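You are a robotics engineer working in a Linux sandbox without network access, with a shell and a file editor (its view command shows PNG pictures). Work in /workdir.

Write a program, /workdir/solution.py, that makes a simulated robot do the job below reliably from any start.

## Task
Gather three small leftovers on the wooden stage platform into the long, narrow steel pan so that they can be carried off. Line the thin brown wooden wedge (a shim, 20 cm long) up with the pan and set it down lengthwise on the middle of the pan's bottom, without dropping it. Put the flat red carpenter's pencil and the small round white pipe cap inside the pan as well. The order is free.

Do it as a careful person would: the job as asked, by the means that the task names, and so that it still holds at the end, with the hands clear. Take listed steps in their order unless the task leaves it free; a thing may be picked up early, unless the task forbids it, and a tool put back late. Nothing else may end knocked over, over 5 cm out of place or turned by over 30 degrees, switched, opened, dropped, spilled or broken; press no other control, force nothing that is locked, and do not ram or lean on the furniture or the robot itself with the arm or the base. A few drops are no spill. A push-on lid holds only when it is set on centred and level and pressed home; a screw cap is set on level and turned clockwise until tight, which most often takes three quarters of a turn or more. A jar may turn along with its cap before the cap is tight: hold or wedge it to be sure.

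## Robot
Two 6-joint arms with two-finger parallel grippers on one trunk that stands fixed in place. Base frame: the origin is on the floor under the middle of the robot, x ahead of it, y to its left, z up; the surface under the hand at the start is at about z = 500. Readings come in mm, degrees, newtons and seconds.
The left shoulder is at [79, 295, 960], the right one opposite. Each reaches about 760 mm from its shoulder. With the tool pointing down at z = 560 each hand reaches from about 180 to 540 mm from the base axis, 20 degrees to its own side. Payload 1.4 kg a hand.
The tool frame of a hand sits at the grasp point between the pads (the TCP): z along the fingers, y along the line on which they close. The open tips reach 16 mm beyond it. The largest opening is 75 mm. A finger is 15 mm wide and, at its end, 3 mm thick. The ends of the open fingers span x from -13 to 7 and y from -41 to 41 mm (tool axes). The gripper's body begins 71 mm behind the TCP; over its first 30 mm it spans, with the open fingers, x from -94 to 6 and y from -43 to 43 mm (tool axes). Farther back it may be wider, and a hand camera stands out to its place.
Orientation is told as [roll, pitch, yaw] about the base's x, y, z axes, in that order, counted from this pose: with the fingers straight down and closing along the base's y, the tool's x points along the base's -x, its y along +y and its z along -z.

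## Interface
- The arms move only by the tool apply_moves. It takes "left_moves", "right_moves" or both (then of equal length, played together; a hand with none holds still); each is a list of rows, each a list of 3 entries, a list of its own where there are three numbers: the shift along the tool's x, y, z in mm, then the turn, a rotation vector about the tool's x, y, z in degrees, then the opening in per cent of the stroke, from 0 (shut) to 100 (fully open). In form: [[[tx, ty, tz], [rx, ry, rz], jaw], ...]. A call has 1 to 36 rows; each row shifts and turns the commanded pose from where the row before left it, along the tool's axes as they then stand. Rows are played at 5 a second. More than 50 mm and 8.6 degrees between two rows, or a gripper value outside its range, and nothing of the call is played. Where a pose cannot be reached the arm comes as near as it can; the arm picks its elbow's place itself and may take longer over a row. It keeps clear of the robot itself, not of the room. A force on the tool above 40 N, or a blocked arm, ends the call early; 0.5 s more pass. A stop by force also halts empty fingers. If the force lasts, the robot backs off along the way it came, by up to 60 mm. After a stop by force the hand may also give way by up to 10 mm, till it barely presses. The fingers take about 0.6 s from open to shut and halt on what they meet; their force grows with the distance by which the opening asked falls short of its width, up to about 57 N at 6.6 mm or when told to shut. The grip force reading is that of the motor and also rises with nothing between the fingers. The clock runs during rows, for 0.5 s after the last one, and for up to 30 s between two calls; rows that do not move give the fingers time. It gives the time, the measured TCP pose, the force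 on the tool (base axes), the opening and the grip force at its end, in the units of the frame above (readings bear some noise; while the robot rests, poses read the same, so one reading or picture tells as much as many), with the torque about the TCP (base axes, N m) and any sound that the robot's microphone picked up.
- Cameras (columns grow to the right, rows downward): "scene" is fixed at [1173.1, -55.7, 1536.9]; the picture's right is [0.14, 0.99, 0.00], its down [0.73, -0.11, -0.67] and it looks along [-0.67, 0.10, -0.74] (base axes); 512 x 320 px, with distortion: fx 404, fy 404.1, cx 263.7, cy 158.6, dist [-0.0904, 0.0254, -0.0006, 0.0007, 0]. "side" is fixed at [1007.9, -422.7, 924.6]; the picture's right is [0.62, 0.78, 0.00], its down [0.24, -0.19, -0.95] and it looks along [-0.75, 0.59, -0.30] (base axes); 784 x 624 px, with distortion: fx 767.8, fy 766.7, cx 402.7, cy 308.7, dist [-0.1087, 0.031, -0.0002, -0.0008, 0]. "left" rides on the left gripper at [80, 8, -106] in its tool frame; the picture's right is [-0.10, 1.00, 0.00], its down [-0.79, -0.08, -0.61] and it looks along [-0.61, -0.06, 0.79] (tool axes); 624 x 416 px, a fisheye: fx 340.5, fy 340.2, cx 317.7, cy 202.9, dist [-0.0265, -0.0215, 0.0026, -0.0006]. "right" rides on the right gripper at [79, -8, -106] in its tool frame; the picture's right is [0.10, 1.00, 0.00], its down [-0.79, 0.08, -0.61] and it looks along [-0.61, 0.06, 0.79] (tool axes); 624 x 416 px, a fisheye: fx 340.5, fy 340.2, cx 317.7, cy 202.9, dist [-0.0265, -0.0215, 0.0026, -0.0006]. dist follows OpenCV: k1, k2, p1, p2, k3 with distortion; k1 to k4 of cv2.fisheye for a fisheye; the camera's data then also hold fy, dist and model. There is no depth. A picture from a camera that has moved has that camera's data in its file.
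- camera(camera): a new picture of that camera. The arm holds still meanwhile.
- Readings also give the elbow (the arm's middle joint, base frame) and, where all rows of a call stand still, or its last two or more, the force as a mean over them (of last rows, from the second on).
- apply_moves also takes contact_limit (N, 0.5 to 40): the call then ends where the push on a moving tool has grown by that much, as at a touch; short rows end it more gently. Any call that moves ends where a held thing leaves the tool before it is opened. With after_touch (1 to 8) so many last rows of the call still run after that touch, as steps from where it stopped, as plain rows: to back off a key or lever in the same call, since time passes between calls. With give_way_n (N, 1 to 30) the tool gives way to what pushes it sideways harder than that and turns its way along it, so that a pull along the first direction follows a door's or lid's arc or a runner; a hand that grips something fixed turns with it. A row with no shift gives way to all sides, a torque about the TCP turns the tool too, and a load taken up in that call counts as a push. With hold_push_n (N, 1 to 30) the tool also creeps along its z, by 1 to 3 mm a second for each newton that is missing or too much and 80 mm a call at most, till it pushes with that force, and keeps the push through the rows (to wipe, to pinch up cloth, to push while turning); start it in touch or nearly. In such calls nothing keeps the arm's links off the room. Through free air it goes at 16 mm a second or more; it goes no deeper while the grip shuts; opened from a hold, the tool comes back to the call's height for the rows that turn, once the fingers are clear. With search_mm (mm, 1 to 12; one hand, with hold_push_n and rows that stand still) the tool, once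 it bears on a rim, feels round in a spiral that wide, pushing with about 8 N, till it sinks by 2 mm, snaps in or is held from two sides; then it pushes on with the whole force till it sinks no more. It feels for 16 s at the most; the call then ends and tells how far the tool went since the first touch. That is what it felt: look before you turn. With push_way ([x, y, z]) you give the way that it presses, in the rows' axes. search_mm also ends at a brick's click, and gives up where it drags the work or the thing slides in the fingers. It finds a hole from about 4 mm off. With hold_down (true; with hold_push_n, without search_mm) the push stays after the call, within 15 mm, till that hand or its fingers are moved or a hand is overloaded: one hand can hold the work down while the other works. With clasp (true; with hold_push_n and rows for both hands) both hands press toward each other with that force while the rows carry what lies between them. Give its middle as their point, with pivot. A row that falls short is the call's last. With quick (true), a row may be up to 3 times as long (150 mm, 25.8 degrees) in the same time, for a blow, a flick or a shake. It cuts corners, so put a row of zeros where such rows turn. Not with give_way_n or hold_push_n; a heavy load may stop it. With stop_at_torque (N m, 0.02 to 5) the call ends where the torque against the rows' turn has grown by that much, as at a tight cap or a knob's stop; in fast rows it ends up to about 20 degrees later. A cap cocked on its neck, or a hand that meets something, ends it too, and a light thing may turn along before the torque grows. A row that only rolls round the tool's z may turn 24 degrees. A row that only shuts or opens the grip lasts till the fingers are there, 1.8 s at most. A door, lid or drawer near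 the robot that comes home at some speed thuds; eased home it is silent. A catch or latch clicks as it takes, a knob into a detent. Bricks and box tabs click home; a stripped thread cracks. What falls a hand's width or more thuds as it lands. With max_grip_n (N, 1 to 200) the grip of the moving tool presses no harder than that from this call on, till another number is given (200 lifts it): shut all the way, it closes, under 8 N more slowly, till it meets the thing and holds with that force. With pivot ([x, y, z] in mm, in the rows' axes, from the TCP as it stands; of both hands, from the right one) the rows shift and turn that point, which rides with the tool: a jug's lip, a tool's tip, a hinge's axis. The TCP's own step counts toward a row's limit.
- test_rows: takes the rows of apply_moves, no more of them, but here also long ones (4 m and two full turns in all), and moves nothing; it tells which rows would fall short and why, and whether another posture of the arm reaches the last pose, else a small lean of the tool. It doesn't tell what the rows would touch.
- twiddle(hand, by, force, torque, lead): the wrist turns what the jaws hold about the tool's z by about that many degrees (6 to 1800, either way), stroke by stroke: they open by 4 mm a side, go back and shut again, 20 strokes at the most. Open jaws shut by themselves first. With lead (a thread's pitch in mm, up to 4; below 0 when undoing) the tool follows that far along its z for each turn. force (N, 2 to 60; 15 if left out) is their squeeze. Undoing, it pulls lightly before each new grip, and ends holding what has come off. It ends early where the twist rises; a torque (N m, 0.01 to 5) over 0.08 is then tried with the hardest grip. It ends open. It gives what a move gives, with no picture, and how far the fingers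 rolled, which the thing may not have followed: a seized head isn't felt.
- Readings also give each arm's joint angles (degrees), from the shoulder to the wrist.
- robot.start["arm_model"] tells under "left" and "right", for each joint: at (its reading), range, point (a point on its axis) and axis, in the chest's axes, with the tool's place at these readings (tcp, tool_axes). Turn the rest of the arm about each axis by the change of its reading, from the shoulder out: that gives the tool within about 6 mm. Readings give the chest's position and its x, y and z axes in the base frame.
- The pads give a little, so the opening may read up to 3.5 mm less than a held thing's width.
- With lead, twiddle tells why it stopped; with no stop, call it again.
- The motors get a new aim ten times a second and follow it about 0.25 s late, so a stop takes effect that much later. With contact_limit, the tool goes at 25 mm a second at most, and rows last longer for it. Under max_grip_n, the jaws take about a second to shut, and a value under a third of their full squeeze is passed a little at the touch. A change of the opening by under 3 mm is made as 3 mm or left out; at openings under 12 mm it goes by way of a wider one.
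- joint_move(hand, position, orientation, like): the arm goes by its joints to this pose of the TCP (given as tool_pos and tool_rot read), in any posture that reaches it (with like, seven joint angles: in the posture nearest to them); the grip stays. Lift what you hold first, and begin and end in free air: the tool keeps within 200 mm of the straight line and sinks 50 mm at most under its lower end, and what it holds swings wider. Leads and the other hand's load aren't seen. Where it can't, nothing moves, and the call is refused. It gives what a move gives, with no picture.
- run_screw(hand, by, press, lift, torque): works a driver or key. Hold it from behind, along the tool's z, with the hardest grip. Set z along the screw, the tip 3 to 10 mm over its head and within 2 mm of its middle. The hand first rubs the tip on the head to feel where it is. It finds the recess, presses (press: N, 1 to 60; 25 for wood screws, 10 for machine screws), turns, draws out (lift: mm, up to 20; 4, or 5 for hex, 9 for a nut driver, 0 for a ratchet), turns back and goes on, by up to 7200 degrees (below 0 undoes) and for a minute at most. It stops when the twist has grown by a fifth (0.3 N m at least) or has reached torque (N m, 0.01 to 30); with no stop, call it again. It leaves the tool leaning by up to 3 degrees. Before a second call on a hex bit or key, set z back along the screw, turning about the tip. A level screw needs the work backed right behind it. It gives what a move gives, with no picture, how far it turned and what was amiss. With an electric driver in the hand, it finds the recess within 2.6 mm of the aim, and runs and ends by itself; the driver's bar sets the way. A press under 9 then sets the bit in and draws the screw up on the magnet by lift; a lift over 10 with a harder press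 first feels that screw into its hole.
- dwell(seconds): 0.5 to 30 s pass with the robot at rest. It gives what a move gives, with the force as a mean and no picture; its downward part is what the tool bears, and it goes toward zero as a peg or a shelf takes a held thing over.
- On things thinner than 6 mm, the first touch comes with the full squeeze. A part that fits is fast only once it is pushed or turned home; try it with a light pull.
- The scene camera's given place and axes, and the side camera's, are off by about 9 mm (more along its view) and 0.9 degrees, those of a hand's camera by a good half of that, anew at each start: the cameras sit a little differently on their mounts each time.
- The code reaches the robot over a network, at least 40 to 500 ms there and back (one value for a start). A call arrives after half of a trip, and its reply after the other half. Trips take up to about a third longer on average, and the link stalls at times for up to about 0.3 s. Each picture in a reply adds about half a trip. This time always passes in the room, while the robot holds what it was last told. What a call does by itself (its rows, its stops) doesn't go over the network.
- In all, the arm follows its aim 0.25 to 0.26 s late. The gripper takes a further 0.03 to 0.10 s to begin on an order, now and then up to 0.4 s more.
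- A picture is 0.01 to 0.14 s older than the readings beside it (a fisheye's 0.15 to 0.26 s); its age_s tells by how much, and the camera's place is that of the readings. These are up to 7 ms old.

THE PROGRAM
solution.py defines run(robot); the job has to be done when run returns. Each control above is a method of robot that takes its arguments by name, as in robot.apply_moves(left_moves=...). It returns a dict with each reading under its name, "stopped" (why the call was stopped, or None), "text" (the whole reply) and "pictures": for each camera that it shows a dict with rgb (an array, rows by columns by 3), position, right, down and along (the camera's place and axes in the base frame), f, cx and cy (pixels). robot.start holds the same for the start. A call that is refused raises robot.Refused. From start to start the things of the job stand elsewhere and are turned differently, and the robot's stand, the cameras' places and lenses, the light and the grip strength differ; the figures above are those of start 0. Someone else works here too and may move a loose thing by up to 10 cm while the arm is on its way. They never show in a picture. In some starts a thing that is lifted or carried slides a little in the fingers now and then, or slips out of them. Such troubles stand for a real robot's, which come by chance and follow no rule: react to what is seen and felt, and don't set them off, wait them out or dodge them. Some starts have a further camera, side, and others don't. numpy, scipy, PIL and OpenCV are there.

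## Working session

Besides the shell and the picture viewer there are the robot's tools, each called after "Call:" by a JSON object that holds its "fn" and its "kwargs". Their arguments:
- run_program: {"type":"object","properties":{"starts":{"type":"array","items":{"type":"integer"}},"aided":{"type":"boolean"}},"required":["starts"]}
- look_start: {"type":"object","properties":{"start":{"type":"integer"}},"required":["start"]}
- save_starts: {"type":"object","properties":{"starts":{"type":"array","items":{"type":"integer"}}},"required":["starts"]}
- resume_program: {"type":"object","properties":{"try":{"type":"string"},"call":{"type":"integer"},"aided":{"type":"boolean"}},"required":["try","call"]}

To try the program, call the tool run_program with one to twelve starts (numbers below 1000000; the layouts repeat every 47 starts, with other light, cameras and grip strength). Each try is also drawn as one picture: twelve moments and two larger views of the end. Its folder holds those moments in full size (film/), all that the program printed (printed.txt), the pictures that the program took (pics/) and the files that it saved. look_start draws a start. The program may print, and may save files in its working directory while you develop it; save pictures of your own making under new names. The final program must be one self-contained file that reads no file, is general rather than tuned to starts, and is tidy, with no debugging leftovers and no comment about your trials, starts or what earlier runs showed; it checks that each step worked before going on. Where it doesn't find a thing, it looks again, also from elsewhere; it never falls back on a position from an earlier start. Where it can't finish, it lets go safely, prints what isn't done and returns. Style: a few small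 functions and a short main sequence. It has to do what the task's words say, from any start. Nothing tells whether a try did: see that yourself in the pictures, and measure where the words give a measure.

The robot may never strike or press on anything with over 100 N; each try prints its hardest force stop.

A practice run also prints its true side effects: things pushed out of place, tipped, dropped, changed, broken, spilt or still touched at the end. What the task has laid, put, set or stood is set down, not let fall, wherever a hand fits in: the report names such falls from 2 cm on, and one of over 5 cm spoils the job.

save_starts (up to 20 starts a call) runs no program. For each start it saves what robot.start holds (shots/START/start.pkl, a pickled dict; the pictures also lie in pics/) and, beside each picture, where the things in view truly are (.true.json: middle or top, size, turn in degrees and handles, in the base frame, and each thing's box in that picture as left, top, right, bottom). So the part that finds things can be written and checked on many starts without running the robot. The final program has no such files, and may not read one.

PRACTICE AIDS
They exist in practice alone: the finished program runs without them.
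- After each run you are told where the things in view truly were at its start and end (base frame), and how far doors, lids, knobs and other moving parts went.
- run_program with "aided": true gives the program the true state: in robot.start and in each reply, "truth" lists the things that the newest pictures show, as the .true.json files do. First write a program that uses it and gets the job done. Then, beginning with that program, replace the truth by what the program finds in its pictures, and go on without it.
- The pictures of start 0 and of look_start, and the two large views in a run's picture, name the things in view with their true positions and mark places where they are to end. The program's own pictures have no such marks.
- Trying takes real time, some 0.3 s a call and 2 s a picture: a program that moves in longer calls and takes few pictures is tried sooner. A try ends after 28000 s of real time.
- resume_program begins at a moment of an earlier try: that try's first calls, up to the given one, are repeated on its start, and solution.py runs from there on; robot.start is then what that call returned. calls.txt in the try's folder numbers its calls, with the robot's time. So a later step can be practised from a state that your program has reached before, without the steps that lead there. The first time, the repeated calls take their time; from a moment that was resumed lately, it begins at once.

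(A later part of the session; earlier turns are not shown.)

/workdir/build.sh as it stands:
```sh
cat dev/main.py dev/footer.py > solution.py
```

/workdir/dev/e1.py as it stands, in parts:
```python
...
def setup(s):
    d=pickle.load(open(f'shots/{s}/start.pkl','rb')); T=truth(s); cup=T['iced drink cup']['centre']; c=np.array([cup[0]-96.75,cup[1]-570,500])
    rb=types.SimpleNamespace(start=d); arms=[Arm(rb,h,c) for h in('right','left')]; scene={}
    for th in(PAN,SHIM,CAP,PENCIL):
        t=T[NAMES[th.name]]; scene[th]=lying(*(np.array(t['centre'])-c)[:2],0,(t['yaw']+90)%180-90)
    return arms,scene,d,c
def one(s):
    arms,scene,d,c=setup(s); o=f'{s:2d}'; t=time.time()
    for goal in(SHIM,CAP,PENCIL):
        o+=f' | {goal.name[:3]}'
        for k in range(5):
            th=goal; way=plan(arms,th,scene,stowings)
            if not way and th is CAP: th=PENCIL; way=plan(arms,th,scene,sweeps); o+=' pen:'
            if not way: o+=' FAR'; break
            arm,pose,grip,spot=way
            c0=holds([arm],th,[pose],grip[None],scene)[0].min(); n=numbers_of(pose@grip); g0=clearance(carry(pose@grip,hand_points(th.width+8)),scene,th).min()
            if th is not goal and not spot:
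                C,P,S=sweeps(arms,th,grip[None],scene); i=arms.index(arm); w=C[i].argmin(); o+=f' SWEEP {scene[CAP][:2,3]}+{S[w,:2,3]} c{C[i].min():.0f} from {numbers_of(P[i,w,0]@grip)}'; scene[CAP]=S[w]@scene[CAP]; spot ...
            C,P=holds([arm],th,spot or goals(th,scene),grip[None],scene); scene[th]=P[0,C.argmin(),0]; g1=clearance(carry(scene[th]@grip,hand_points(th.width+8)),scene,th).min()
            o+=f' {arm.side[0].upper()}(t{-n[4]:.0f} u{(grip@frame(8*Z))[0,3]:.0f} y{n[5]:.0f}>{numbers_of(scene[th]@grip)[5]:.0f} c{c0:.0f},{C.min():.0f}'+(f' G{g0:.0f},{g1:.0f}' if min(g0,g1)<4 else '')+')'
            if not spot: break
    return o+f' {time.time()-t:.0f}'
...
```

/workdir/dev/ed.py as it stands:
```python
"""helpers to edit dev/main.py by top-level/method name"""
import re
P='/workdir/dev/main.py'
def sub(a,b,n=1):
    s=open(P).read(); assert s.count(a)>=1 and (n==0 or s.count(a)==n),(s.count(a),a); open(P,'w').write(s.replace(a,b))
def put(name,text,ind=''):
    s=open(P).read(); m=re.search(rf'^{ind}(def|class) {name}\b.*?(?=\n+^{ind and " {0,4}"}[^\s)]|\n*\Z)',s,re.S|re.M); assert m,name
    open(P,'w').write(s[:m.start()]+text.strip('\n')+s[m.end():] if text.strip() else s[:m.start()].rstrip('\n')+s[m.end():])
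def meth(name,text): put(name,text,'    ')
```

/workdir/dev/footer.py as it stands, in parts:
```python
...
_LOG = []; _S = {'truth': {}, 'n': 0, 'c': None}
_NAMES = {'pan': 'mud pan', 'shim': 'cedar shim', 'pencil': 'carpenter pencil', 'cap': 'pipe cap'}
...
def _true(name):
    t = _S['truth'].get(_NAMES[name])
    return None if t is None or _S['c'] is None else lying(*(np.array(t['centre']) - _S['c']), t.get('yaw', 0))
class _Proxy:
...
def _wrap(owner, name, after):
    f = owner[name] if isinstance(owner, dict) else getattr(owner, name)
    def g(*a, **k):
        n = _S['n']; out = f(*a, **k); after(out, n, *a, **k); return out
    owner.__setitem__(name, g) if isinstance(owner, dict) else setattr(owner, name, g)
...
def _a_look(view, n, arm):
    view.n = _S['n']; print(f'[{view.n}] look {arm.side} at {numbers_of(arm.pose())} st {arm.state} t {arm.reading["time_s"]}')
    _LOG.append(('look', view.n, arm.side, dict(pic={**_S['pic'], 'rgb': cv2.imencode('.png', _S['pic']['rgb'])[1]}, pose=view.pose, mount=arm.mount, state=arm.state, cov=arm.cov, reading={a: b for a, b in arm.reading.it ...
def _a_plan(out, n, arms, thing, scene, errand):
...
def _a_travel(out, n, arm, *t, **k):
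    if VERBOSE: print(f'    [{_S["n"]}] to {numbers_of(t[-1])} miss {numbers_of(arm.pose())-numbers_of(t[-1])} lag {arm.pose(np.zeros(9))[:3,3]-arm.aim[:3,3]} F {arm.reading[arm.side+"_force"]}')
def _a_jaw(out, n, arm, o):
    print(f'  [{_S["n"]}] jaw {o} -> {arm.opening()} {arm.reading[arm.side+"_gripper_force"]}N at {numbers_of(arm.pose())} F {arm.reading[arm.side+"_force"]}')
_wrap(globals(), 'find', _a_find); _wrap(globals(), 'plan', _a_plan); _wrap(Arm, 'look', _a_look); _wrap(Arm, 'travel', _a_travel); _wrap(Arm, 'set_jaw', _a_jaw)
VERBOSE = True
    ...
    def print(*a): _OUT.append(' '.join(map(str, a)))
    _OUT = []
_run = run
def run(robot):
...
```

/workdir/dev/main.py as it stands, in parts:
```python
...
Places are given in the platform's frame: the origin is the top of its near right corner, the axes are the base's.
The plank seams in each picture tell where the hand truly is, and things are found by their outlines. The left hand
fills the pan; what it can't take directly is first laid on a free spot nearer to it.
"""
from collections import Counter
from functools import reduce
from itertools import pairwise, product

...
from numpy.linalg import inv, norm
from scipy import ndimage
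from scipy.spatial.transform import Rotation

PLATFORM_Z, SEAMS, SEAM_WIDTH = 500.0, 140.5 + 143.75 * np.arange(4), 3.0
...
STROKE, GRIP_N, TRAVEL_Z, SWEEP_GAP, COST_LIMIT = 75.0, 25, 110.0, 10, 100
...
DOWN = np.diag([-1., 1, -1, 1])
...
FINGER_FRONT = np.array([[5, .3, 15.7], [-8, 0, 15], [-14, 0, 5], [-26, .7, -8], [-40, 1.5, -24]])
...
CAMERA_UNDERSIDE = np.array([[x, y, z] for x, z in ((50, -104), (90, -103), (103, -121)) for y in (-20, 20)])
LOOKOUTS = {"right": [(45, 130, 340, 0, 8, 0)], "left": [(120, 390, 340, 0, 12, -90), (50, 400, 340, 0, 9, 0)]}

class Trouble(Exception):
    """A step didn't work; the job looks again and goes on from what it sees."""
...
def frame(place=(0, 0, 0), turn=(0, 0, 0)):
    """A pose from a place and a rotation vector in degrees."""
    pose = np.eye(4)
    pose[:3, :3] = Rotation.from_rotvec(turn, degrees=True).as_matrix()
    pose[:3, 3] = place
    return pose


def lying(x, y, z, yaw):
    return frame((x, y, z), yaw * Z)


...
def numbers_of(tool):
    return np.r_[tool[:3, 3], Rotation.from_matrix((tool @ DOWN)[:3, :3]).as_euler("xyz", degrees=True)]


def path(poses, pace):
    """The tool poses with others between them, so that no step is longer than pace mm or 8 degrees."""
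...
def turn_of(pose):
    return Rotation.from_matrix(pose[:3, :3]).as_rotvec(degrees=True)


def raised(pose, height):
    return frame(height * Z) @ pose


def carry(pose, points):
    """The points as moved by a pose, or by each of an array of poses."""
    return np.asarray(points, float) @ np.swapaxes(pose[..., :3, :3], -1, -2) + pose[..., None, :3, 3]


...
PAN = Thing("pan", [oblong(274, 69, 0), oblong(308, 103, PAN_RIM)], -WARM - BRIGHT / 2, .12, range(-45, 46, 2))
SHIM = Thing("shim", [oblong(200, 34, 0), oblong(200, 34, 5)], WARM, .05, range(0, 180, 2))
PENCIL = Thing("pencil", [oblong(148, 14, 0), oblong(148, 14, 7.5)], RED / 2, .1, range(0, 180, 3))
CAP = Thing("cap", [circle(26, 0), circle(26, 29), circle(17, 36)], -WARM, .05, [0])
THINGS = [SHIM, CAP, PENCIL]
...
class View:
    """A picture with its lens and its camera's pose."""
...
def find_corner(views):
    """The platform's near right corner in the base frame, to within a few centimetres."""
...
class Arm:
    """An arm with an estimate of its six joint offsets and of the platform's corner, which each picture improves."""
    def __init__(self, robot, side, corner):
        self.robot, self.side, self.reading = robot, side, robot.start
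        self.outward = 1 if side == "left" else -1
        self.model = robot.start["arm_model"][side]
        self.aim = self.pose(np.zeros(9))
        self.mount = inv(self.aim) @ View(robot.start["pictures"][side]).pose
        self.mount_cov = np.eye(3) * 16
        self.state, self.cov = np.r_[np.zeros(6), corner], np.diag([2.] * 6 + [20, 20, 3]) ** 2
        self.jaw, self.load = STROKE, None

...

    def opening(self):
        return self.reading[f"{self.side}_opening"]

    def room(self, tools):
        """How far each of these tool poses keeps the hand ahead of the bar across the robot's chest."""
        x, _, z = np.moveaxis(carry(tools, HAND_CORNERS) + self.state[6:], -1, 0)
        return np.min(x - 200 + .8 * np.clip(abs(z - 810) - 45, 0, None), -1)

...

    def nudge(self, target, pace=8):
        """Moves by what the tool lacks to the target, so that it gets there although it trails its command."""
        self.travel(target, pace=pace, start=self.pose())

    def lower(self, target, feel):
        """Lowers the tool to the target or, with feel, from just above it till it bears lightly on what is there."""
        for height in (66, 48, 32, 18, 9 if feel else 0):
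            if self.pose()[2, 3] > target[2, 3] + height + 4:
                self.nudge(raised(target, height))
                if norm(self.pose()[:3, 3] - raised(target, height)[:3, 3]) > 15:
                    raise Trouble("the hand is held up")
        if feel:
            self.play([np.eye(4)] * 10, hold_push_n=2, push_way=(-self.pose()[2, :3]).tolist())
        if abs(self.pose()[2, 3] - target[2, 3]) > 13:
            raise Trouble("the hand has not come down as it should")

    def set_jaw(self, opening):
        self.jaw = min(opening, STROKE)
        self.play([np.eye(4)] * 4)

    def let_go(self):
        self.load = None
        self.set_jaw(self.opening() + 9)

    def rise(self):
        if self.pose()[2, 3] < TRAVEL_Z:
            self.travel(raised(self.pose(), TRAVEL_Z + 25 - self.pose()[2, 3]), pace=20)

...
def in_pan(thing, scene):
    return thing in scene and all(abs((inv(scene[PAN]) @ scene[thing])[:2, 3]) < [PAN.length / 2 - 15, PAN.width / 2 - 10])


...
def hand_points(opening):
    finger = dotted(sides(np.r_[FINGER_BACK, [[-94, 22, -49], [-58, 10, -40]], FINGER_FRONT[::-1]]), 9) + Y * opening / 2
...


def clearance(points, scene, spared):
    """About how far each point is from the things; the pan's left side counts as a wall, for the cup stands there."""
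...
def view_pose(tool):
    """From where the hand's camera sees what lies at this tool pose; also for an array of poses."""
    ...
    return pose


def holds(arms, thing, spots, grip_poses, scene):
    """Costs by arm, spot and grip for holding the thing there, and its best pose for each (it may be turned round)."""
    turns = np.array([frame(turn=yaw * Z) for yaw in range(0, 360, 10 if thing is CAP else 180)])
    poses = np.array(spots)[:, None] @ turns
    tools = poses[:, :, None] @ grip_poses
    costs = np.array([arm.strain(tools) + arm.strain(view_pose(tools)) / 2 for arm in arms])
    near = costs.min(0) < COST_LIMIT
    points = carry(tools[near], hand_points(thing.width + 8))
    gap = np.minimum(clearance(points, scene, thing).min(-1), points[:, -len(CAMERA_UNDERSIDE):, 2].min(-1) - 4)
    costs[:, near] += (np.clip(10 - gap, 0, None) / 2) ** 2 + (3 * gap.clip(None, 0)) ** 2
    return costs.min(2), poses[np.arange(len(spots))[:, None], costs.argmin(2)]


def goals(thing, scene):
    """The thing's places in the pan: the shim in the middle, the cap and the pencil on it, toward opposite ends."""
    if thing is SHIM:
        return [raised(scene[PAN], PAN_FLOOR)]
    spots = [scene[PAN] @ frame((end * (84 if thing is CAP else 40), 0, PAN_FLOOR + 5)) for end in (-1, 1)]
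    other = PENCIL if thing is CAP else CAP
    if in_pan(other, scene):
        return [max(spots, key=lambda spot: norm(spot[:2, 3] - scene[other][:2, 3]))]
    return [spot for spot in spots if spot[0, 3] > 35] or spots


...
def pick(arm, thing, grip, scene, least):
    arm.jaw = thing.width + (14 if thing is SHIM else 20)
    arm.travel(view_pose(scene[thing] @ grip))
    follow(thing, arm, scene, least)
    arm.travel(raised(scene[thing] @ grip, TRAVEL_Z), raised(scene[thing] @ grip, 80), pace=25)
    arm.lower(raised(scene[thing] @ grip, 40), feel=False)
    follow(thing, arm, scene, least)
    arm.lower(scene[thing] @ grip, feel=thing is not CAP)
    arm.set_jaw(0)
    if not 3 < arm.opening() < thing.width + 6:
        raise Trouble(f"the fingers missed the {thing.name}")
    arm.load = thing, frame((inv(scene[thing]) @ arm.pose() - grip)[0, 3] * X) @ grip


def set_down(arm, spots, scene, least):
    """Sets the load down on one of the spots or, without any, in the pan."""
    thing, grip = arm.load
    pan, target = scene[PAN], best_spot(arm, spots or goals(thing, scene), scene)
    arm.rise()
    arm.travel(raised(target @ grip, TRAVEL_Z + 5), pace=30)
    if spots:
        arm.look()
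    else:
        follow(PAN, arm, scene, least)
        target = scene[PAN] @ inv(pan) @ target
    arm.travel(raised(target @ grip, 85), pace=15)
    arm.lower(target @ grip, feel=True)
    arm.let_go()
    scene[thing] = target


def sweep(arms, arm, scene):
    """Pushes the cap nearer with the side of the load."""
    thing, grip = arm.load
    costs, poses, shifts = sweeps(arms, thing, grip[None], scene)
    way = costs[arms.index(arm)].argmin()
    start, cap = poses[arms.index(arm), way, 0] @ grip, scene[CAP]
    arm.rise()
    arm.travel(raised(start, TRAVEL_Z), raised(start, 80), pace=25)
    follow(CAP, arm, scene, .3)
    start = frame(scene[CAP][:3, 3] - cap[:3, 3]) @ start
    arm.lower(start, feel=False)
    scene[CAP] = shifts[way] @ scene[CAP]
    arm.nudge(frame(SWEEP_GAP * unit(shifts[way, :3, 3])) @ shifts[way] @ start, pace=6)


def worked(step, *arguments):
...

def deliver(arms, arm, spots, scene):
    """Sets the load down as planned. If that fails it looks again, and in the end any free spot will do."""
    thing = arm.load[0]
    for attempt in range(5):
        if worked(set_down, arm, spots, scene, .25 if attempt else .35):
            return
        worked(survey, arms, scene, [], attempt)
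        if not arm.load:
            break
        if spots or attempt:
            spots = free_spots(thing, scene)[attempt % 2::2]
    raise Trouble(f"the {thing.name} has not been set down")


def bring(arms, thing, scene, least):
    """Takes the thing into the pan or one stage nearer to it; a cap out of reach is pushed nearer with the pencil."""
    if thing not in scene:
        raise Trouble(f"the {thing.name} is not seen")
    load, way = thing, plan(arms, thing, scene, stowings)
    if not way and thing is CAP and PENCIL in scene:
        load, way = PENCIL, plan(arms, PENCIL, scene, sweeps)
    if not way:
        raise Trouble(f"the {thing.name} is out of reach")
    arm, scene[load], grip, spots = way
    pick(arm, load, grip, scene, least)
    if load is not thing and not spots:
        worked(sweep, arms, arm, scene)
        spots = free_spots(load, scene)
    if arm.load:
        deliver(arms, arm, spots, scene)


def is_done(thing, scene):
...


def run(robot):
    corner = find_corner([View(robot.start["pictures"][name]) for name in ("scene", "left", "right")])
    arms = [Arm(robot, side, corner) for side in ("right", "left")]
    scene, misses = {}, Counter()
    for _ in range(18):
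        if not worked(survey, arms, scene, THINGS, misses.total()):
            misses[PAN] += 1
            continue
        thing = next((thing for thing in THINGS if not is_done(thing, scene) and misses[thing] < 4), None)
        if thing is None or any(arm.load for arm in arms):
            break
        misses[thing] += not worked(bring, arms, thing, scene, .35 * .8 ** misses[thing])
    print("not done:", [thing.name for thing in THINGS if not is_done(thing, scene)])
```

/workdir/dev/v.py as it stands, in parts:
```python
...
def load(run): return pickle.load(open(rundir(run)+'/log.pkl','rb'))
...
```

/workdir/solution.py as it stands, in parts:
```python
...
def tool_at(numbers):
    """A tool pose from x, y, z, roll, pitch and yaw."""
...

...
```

View /tmp/m.png

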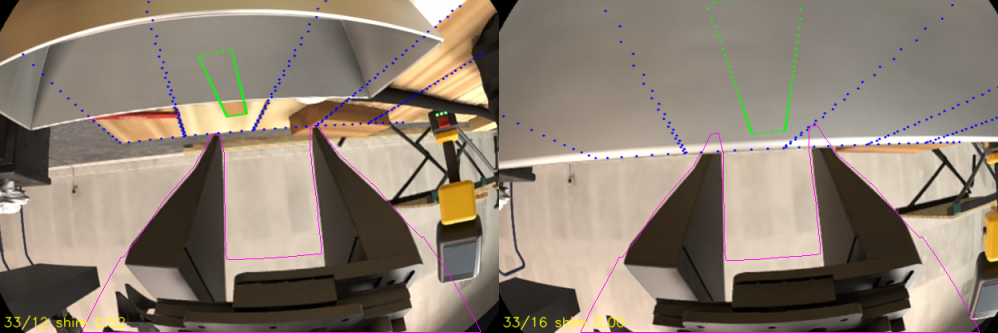

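```bash
cd /workdir; cp dev/main.py dev/main_v2.py; cat > /tmp/p1.py <<'E'
import sys; sys.path.insert(0,'/workdir/dev')
from ed import *
sub('from functools import reduce\n','')
sub('from scipy import ndimage\n','from scipy import ndimage\nfrom scipy.optimize import least_squares\n')
sub('''The plank seams in each picture tell where the hand truly is, and things are found by their outlines. The left hand
fills the pan; what it can't take directly is first laid on a free spot nearer to it.''',
'''The plank seams in each picture tell where the hand truly is, and things are found by their outlines. What no hand
can take into the pan directly is first brought nearer, or laid on a free spot for the other hand.''')
sub('''LOOKOUTS =''','''SIGHT_LINE = np.linspace([25, 0, -25], [80, 0, -106], 10)
LOOKOUTS =''')
sub('''        self.aim = self.pose(np.zeros(9))
        self.mount = inv(self.aim) @ View(robot.start["pictures"][side]).pose''','''        self.mount = inv(self.pose(np.zeros(9))) @ View(robot.start["pictures"][side]).pose''')
sub('''    def opening(self):''','''    def as_read(self, target):
        """The pose that the arm reads when its tool is truly at the target."""
        def lack(turns):
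            return inv(self.pose(self.state + np.r_[turns, 0, 0, 0])) @ target

        turns = least_squares(lambda t: np.r_[lack(t)[:3, 3], 4 * turn_of(lack(t)), t / 100], np.zeros(6), ftol=1e-3).x
        return self.pose(np.r_[turns, self.state[6:]]) @ lack(turns)

    def opening(self):''')
sub('x - 200 + .8 * np.clip(abs(z - 810) - 45, 0, None)','x - 215 + np.clip(abs(z - 810) - 45, 0, None)')
meth('play','''
    def play(self, poses, **options):
        """Plays the steps from each of the tool poses to the next."""
        steps = [inv(a) @ b for a, b in pairwise(poses)]
        rows = [[step[:3, 3].tolist(), turn_of(step).tolist(), 100 * self.jaw / STROKE] for step in steps]
        for first in range(0, len(rows), 36):
            try:
                self.reading = self.robot.apply_moves(**{f"{self.side}_moves": rows[first:first + 36]},
                                                      max_grip_n=GRIP_N, **options)
            except self.robot.Refused as refusal:
                raise Trouble(refusal)
            if self.load and self.opening() < 3:
                self.load = None
                raise Trouble("the load has slipped out")
            if self.reading["stopped"] or "out of reach" in self.reading["text"] and not options:
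                raise Trouble(self.reading["stopped"] or "the arm fell short")
''')
meth('travel','''
    def travel(self, *targets, pace=35):
        """Leads the tool through the targets, round the robot's chest, by about pace mm a row."""
        start = self.as_read(self.pose())
        way = path([start, *map(self.as_read, targets)], pace)
        way = [frame(max(-self.room(pose), 0) * X) @ pose for pose in way[1:]]
        self.play(path([start, *way, way[-1]], 49))
''')
meth('nudge','''
    def nudge(self, target, pace=8):
        self.play(path([self.pose(), target, target], pace))

    def touch_down(self, rows=10):
        self.play([DOWN] * (rows + 1), hold_push_n=2, push_way=(-self.pose()[2, :3]).tolist())
''')
meth('lower','''
    def lower(self, target, feel):
        """Lowers the tool in steps that make up for its trailing; with feel, till it bears lightly on what is there."""
        for height in (66, 48, 32, 18, 9 if feel else 0):
            if self.pose()[2, 3] > target[2, 3] + height + 4:
                self.nudge(raised(target, height))
                if norm(self.pose()[:3, 3] - raised(target, height)[:3, 3]) > 15 + height / 5:
                    raise Trouble("the hand is held up")
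        if feel and (not self.load or self.pose()[2, 3] > target[2, 3] + 2):
            self.touch_down()
        if abs(self.pose()[2, 3] - target[2, 3]) > 13:
            raise Trouble("the hand has not come down as it should")
''')
sub('self.play([np.eye(4)] * 4)','self.play([DOWN] * 5)')
sub('TRAVEL_Z + 25 - self.pose()[2, 3]','TRAVEL_Z + 45 - self.pose()[2, 3]')
put('grips','''
def grips(thing, skews=(0,)):
    """Tool poses in the thing's frame that pinch it across its width, and a cost for each."""
    shifts, cheap = (range(-15, 1, 5), 5) if thing is CAP else (range(-60, 61, 20), 20)
    poses, costs = [], []
    for tilt, shift, lean, skew in product(range(-10, 60, 5), shifts, (0, -10, 10) if thing is PENCIL else [0], skews):
        pose = lying(shift, 0, 0, skew) @ frame(turn=lean * X) @ frame(turn=-tilt * Y) @ DOWN @ frame(-8 * Z)
        poses.append(raised(pose, (13 if thing is CAP else 0) - carry(pose, FINGER_FRONT)[:, 2].min()))
        costs.append((tilt / 25) ** 2 + (shift / cheap) ** 2 + (lean / 4) ** 2 + (skew / 10) ** 2)
    return np.array(poses), np.array(costs)
''')
sub('''    points = carry(tools[near], hand_points(thing.width + 8))
    gap = np.minimum(clearance(points, scene, thing).min(-1), points[:, -len(CAMERA_UNDERSIDE):, 2].min(-1) - 4)
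''','''    hand = hand_points(thing.width + 8)
    if not in_pan(thing, {**scene, thing: spots[0]}):
        hand = np.r_[hand, SIGHT_LINE]
    points = np.hstack([carry(tools[near], hand), carry(view_pose(tools[near]), CAMERA_UNDERSIDE)])
    gap = np.minimum(clearance(points, scene, thing).min(-1), carry(tools[near], CAMERA_UNDERSIDE)[..., 2].min(-1) - 4)
''')
sub('spot[0, 3] > 35]','spot[0, 3] > 15]')
sub('''    arm.jaw = thing.width + (14 if thing is SHIM else 20)
''','''    wider = grip[1, 1] ** -2
    arm.jaw = min((thing.width + (14 if thing is SHIM else 20)) * wider, STROKE)
''')
sub('if not 3 < arm.opening() < thing.width + 6:','if not 3 < arm.opening() < (thing.width + 6) * wider:')
sub('arm.travel(raised(target @ grip, TRAVEL_Z + 5), pace=30)','arm.travel(raised(target @ grip, TRAVEL_Z + 10), pace=30)')
sub('''def sweep(arms, arm, scene):''','''def put_back(arm, scene):
    thing, grip = arm.load
    arm.rise()
    arm.travel(raised(scene[thing] @ grip, TRAVEL_Z + 10), raised(scene[thing] @ grip, 45), pace=20)
    arm.touch_down(25)
    arm.let_go()


def draw_nearer(arms, thing, scene, least):
    """Pinches a long thing askew, where no hand reaches it squarely, and draws it toward the robot."""
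    grip_poses, grip_costs = grips(thing, (-40, -25, 25, 40))
    costs, poses = holds(arms, thing, [scene[thing]], grip_poses, scene)
    if thing is CAP or costs.min() > COST_LIMIT:
        raise Trouble(f"the {thing.name} is out of reach")
    side, _, grip = np.unravel_index((costs + grip_costs).argmin(), costs.shape)
    arm, scene[thing] = arms[side], poses[side, 0, grip]
    pick(arm, thing, grip_poses[grip], scene, least)
    worked(arm.nudge, frame((-70, 0, 10)) @ arm.pose())
    arm.let_go()


def sweep(arms, arm, scene):''')
put('deliver','''
def deliver(arms, arm, spots, scene):
    """Sets the load down as planned. If that fails it looks again, and in the end it puts the load back."""
    for attempt in range(3):
        if arm.load and worked(set_down, arm, spots, scene, .35 * .8 ** attempt):
            return
        if arm.load:
            worked(survey, arms, scene, [], attempt)
    if arm.load:
        put_back(arm, scene)
    raise Trouble("the load has not got to its place")
''')
sub('''    if not way:
        raise Trouble(f"the {thing.name} is out of reach")
''','''    if not way:
        return draw_nearer(arms, thing, scene, least)
''')
sub('''    if arm.load:
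        deliver(arms, arm, spots, scene)
''','''    deliver(arms, arm, spots, scene)
''')
put('run','''
def run(robot):
    corner = find_corner([View(robot.start["pictures"][name]) for name in ("scene", "left", "right")])
    arms = [Arm(robot, side, corner) for side in ("right", "left")]
    scene, misses = {}, Counter()
    for rounds_left in range(20, -1, -1):
        if not worked(survey, arms, scene, THINGS, misses.total()):
            misses[PAN] += 1
            continue
        thing = next((thing for thing in THINGS if not is_done(thing, scene) and misses[thing] < 5), None)
        if thing is None or not rounds_left or any(arm.load for arm in arms):
            break
        misses[thing] += not worked(bring, arms, thing, scene, .35 * .85 ** misses[thing])
    for thing in THINGS:
        if not is_done(thing, scene):
            print(f"Not done: the {thing.name} is not at its place in the pan.")
''')
E
python /tmp/p1.py; python - <<'E'
s=open('/workdir/dev/e1.py').read()
s=s.replace("""            if not way: o+=' FAR'; break""","""            if not way:
                G,gc=grips(th,(-40,-25,25,40)); C,P=holds(arms,th,[scene[th]],G,scene); i=np.unravel_index((C+gc).argmin(),C.shape)
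                o+=f' FAR skew {"RL"[i[0]]} c{C[i]:.0f} {numbers_of(P[i]@G[i[2]])}'
                if C[i]>100: break
                scene[th]=frame(-60*X)@scene[th]; continue""")
s=s.replace("o=f'{s:2d}';","o=f'{s:2d} p{scene[PAN][0,3]:.0f}';")
open('/workdir/dev/e1.py','w').write(s)
E
OMP_NUM_THREADS=1 OPENBLAS_NUM_THREADS=1 python dev/e1.py
```

```text
 0 p177 | shi L(t20 u-20 y6>0 c0,4) | cap R(t40 u0 y9>90 c0,9) | pen L(t30 u-20 y-121>0 c1,0) 1
 1 p166 | shi L(t35 u-40 y-6>-3 c1,8) | cap R(t35 u0 y1>87 c0,1) | pen R(t15 u0 y43>0 c0,0) L(t25 u0 y0>-3 c0,0) 1
 2 p140 | shi L(t5 u0 y-101>7 c0,2) | cap L(t40 u0 y-8>-120 c0,0) L(t20 u0 y-100>87 c0,3) | pen R(t5 u0 y-12>60 c0,0) L(t-0 u0 y-120>7 c0,0) 3
 3 p177 | shi L(t20 u0 y-6>0 c1,4) | cap R(t20 u0 y7>90 c0,0) | pen R(t-0 u0 y-48>60 c0,0) L(t5 u0 y-120>0 c0,0) 2
 4 p106 | shi L(t10 u0 y3>-10 c0,2) | cap R(t35 u0 y-50>80 c0,0) | pen L(t35 u-20 y-105>-10 c3,0) 1
 5 p125 | shi L(t5 u0 y-9>-2 c0,2) | cap L(t45 u0 y-26>-120 c0,0) L(t20 u0 y-120>78 c0,1) | pen R(t5 u0 y38>60 c0,0) L(t-0 u0 y-120>-2 c0,0) 3
 6 p126 | shi L(t20 u-20 y9>-2 c0,4) | cap R(t45 u0 y32>60 c0,0) L(t25 u0 y-120>78 c0,0) | pen R(t15 u0 y52>60 c0,0) L(t-0 u0 y-120>-2 c0,0) 2
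 7 p177 | shi R(t25 u-20 y104>90 c3,0) L(t20 u0 y-90>0 c2,4) | cap R(t50 u0 y32>60 c0,0) L(t20 u-5 y-90>70 c0,4) | pen R(t30 u0 y-21>0 c0,0) L(t25 u0 y0>0 c0,0) 2
 8 p177 | shi L(t15 u0 y-84>0 c0,3) | cap R(t35 u0 y14>20 c0,0) L(t20 u0 y-90>80 c0,3) | pen R(t30 u-20 y16>90 c0,0) L(t25 u0 y-90>0 c0,0) 2
 9 p108 | shi L(t5 u0 y-5>-15 c0,2) | cap R(t25 u0 y31>65 c0,0) | pen L(t15 u0 y-27>-15 c0,0) 2
10 p116 | shi L(t5 u0 y5>-16 c0,2) | cap R(t35 u0 y86>74 c0,0) | pen L(t15 u0 y-58>-16 c0,0) 1
11 p177 | shi L(t15 u0 y-101>0 c0,3) | cap R(t40 u0 y8>40 c0,0) L(t20 u0 y-90>80 c0,3) | pen R(t29 u0 y94>96 c0,0) L(t25 u0 y-90>0 c0,0) 2
12 p150 | shi L(t10 u0 y0>-10 c0,2) | cap R(t35 u0 y40>80 c0,0) | pen L(t20 u0 y-67>-10 c0,0) 1
13 p111 | shi L(t5 u0 y4>19 c0,2) | cap R(t25 u0 y-24>99 c0,0) | pen L(t30 u0 y-35>19 c0,0) 1
14 p177 | shi L(t5 u0 y-48>0 c0,2) | cap L(t25 u0 y-47>80 c0,0) | pen L(t20 u0 y-37>0 c0,0) 1
15 p96 | shi L(t5 u0 y-13>2 c0,2) | cap R(t40 u0 y-35>92 c0,11) | pen R(t-0 u0 y42>60 c0,0) L(t-5 u0 y-120>2 c0,0) 2
16 p117 | shi L(t20 u-40 y3>0 c14,4 G3,6) | cap pen: R(t-0 u0 y-30>90 c0,0) pen: SWEEP [350.8 256. ]+[-53.6  45. ] c26 from [309.3 139.8  29.6  -0.  -45.   50. ] R(t45 u-60 y90>90 c0,0) R(t50 u-15 y29>50 c8,0) R(t20 u0 y50>90 c0,0) | pen L(t15 u0 y-90>0 c0,0) 8
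17 p149 | shi L(t20 u-20 y-14>-4 c0,4) | cap R(t40 u0 y-26>86 c0,3) | pen L(t35 u-20 y-57>-4 c2,0) 1
18 p161 | shi L(t10 u0 y22>2 c0,2) | cap L(t30 u0 y-51>82 c0,5) | pen L(t44 u-60 y-76>20 c19,0) L(t15 u0 y30>2 c0,0) 2
19 p177 | shi L(t5 u0 y-5>0 c0,2) | cap R(t50 u-15 y25>70 c7,0) R(t30 u0 y70>90 c0,0) | pen L(t25 u-40 y-5>0 c3,0) 1
20 p147 | shi L(t15 u0 y-24>8 c0,3) | cap R(t25 u0 y-51>88 c0,0) | pen R(t-0 u0 y7>60 c0,0) L(t5 u0 y-120>8 c0,0) 2
21 p162 | shi L(t10 u0 y13>3 c0,2) | cap L(t50 u-15 y-24>-100 c11,0) L(t20 u0 y-90>83 c0,2) | pen L(t35 u0 y-50>3 c0,0) 1
22 p123 | shi L(t5 u0 y-129>-1 c0,2) | cap pen: SWEEP [313.8 206. ]+[-61.1  72.8] c15 from [267.8 112.7  30.1 -13.  -39.3  48.3] R(t39 u-40 y-5>68 c0,0) L(t45 u0 y-23>-50 c0,0) L(t20 u0 y-50>79 c0,2) | pen R(t-0 u0 y60>-60 c0,0) L(t10 u0 y-60>-1 c0,0) 6
23 p97 | shi L(t5 u0 y-31>6 c0,2) | cap L(t50 u-15 y-27>30 c5,0) L(t20 u0 y-70>86 c0,1) | pen L(t30 u-20 y-80>6 c5,0) 1
24 p177 | shi L(t25 u-40 y4>0 c21,5 G1,6) | cap R(t40 u0 y48>90 c0,9) | pen R(t-0 u0 y24>60 c0,0) L(t10 u0 y-120>0 c0,0) 2
25 p177 | shi L(t15 u0 y22>0 c0,3) | cap pen: R(t20 u0 y16>60 c0,0) pen: SWEEP [320.8 236. ]+[-22.5  39. ] c21 from [242.1 140.9  29.6   0.  -45.   30. ] R(t45 u-60 y60>60 c0,0) L(t50 u-10 y-8>30 c4,0) L(t20 u0 y30>80 c0,1) | pen L(t25 u-20 y-120>0 c2,0) 8
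26 p100 | shi L(t5 u0 y-70>-9 c0,2) | cap R(t30 u0 y87>81 c0,0) | pen R(t5 u0 y-31>60 c0,0) L(t-0 u0 y-120>-9 c0,0) 2
27 p177 | shi L(t15 u0 y-69>0 c0,3) | cap R(t30 u0 y4>0 c0,0) L(t20 u0 y0>80 c0,3) | pen R(t30 u0 y-2>90 c0,0) L(t25 u0 y-90>0 c0,0) 2
28 p108 | shi L(t10 u0 y0>12 c0,2) | cap R(t25 u0 y33>92 c0,0) | pen L(t20 u0 y-52>12 c0,0) 1
29 p177 | shi L(t10 u0 y-3>0 c0,2) | cap R(t40 u0 y25>90 c1,9) | pen L(t25 u0 y-6>0 c7,0) 1
30 p98 | shi L(t20 u-20 y13>8 c1,4) | cap R(t20 u0 y20>0 c0,0) L(t20 u-5 y10>78 c0,3) | pen L(t20 u0 y-66>8 c0,0) 2
31 p114 | shi L(t20 u-20 y4>-13 c0,4) | cap L(t25 u0 y-36>67 c1,0) | pen L(t-0 u0 y23>-13 c0,0) 1
32 p123 | shi L(t5 u0 y-13>3 c0,2) | cap R(t35 u0 y36>93 c0,0) | pen L(t25 u0 y-44>3 c0,0) 1
33 p177 | shi FAR skew L c1 [212.3 224.5  14.6   0.  -45.  -38. ] L(t20 u-40 y-78>0 c17,4) | cap pen: R(t-0 u0 y-17>60 c0,0) pen: SWEEP [320.8 247. ]+[-28.9  34.5] c31 from [259.8 139.7  29.6   0.  -45.   40. ] R(t45 u-60 y60>60 c0,0) L(t50 u-15 y-7>30 c14,0) L(t20 u0 y-50>80 c0,3) | pen R(t-0 u0 y60>90 c0,0) L(t25 u0 y-90>0 c0,0) 8
34 p125 | shi L(t5 u20 y-2>0 c10,2 G4,7) | cap L(t45 u0 y-10>-120 c0,0) R(t25 u0 y50>80 c0,0) | pen L(t30 u0 y-84>0 c0,0) 1
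35 p100 | shi L(t20 u-20 y7>-12 c1,4) | cap R(t25 u0 y41>68 c0,0) | pen L(t20 u0 y-80>-12 c0,0) 1
36 p123 | shi L(t5 u0 y22>-3 c0,2) | cap R(t40 u0 y36>87 c1,2) | pen R(t25 u-20 y-61>55 c2,0) L(t-0 u0 y-120>-3 c0,0) 2
37 p130 | shi L(t20 u-40 y-26>-5 c2,4) | cap R(t40 u0 y-13>85 c0,4) | pen R(t10 u0 y2>60 c0,0) L(t15 u0 y-120>-5 c0,0) 1
38 p104 | shi L(t5 u0 y-83>5 c0,2) | cap L(t40 u0 y-38>-130 c0,0) L(t20 u0 y-130>85 c0,1) | pen R(t10 u0 y27>60 c0,0) L(t-0 u0 y-120>5 c0,0) 3
39 p119 | shi L(t5 u0 y16>3 c0,2) | cap R(t40 u0 y21>40 c0,0) L(t20 u-5 y-100>73 c0,3) | pen R(t20 u0 y73>60 c0,0) L(t10 u0 y-120>3 c0,0) 1
40 p166 | shi L(t5 u0 y2>-5 c0,2) | cap R(t40 u0 y64>85 c0,3) | pen R(t-0 u0 y13>60 c0,0) L(t10 u0 y-120>-5 c0,0) 1
41 p125 | shi L(t15 u0 y-54>-12 c0,3) | cap R(t35 u0 y37>78 c0,0) | pen R(t5 u0 y17>60 c0,0) L(t5 u0 y-120>-12 c0,0) 2
42 p177 | shi L(t5 u0 y-22>0 c0,2) | cap L(t25 u0 y-127>80 c0,0) | pen L(t20 u0 y-23>0 c0,0) 1
43 p99 | shi R(t25 u-40 y-2>-7 c0,6) | cap R(t50 u-5 y22>60 c0,0) R(t15 u0 y60>83 c0,0) | pen R(t-0 u0 y50>60 c0,0) L(t15 u0 y-120>-7 c0,0) 2
44 p177 | shi L(t15 u0 y11>0 c1,3) | cap R(t50 u-5 y27>70 c2,0) L(t20 u0 y-120>80 c0,2) | pen L(t15 u0 y-80>0 c0,0) 2
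45 p177 | shi L(t10 u0 y8>0 c0,2) | cap R(t35 u0 y-6>90 c0,0) | pen R(t-0 u0 y12>60 c0,0) L(t15 u0 y-120>0 c0,0) 2
46 p98 | shi L(t5 u0 y33>-7 c0,2) | cap L(t25 u0 y-39>73 c2,3) | pen R(t-0 u0 y2>60 c0,0) L(t-5 u0 y-120>-7 c0,0) 1
```

```bash
cd /workdir; python - <<'E'
s=open('dev/footer.py').read()
s=s.replace(" lag {arm.pose(np.zeros(9))[:3,3]-arm.aim[:3,3]}","")
s=s.replace("_wrap(Arm, 'travel', _a_travel);","_wrap(Arm, 'travel', _a_travel); _wrap(Arm, 'nudge', _a_travel);")
s=s.replace("""    _LOG.append(('look', view.n""","""    if arm.load and _true(arm.load[0].name) is not None:
        th, g = arm.load; P = arm.pose() @ inv(g); T = _true(th.name); e = inv(P) @ T
        print(f'  [{view.n}] held {th.name} true-est {e[:3,3] - [0, 0, th.height / 2]} {(turn_of(e)[2]+90)%180-90 if th is not CAP else 0:.1f} {({k: v for k, v in _S["truth"][_NAMES[th.name]].items() if k not in ("name", "centre", "yaw", "box", "size")})}')
    _LOG.append(('look', view.n""")
s=s.replace("_run = run","""def _a_draw(out, n, *a): print('drawn', a[1].name)
_wrap(globals(), 'draw_nearer', _a_draw)
_run = run""")
open('dev/footer.py','w').write(s)
E
sh build.sh; python - <<'E'
import sys,time; sys.path[:0]=['/workdir/dev','/workdir']
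import os; os.chdir('/workdir')
from e1 import *
import solution
arms,scene,d,c=setup(33); a=arms[1]; a.state[:6]=[2,-2,2,-1,2,3]
for T in ([200,300,120,0,-45,-78],[60,250,125,0,-5,-120],[120,390,340,0,12,-90],[-60,560,350,0,0,0],[100,400,140,0,-20,90],[500,400,140,0,-20,90]):
    t=time.time(); P=a.as_read(tool_at(T)); print(numbers_of(P)-T,round(time.time()-t,2))
t=time.time(); print(numbers_of(a.as_read(a.pose()))-numbers_of(a.pose(np.r_[np.zeros(6),c])),time.time()-t)
E
```

```text
[ 5.1 13.5 -7.8  0.6 -1.2 -1.4] 0.07
[ 6.4  7.6 -9.6 -1.  -1.8 -0.9] 0.05
[ 5.6  8.9 -8.9 -2.4 -1.4 -1.2] 0.06
[ 4.3  5.6 -1.1 -2.2  0.6 -1. ] 0.04
[-0.6  8.2 -8.4  2.7  1.7 -1.5] 0.06
[ -6.8  13.7 -17.6   2.1   0.1  -2.2] 0.06
[ 0. -0.  0.  0.  0. -0.] 0.005852937698364258
```

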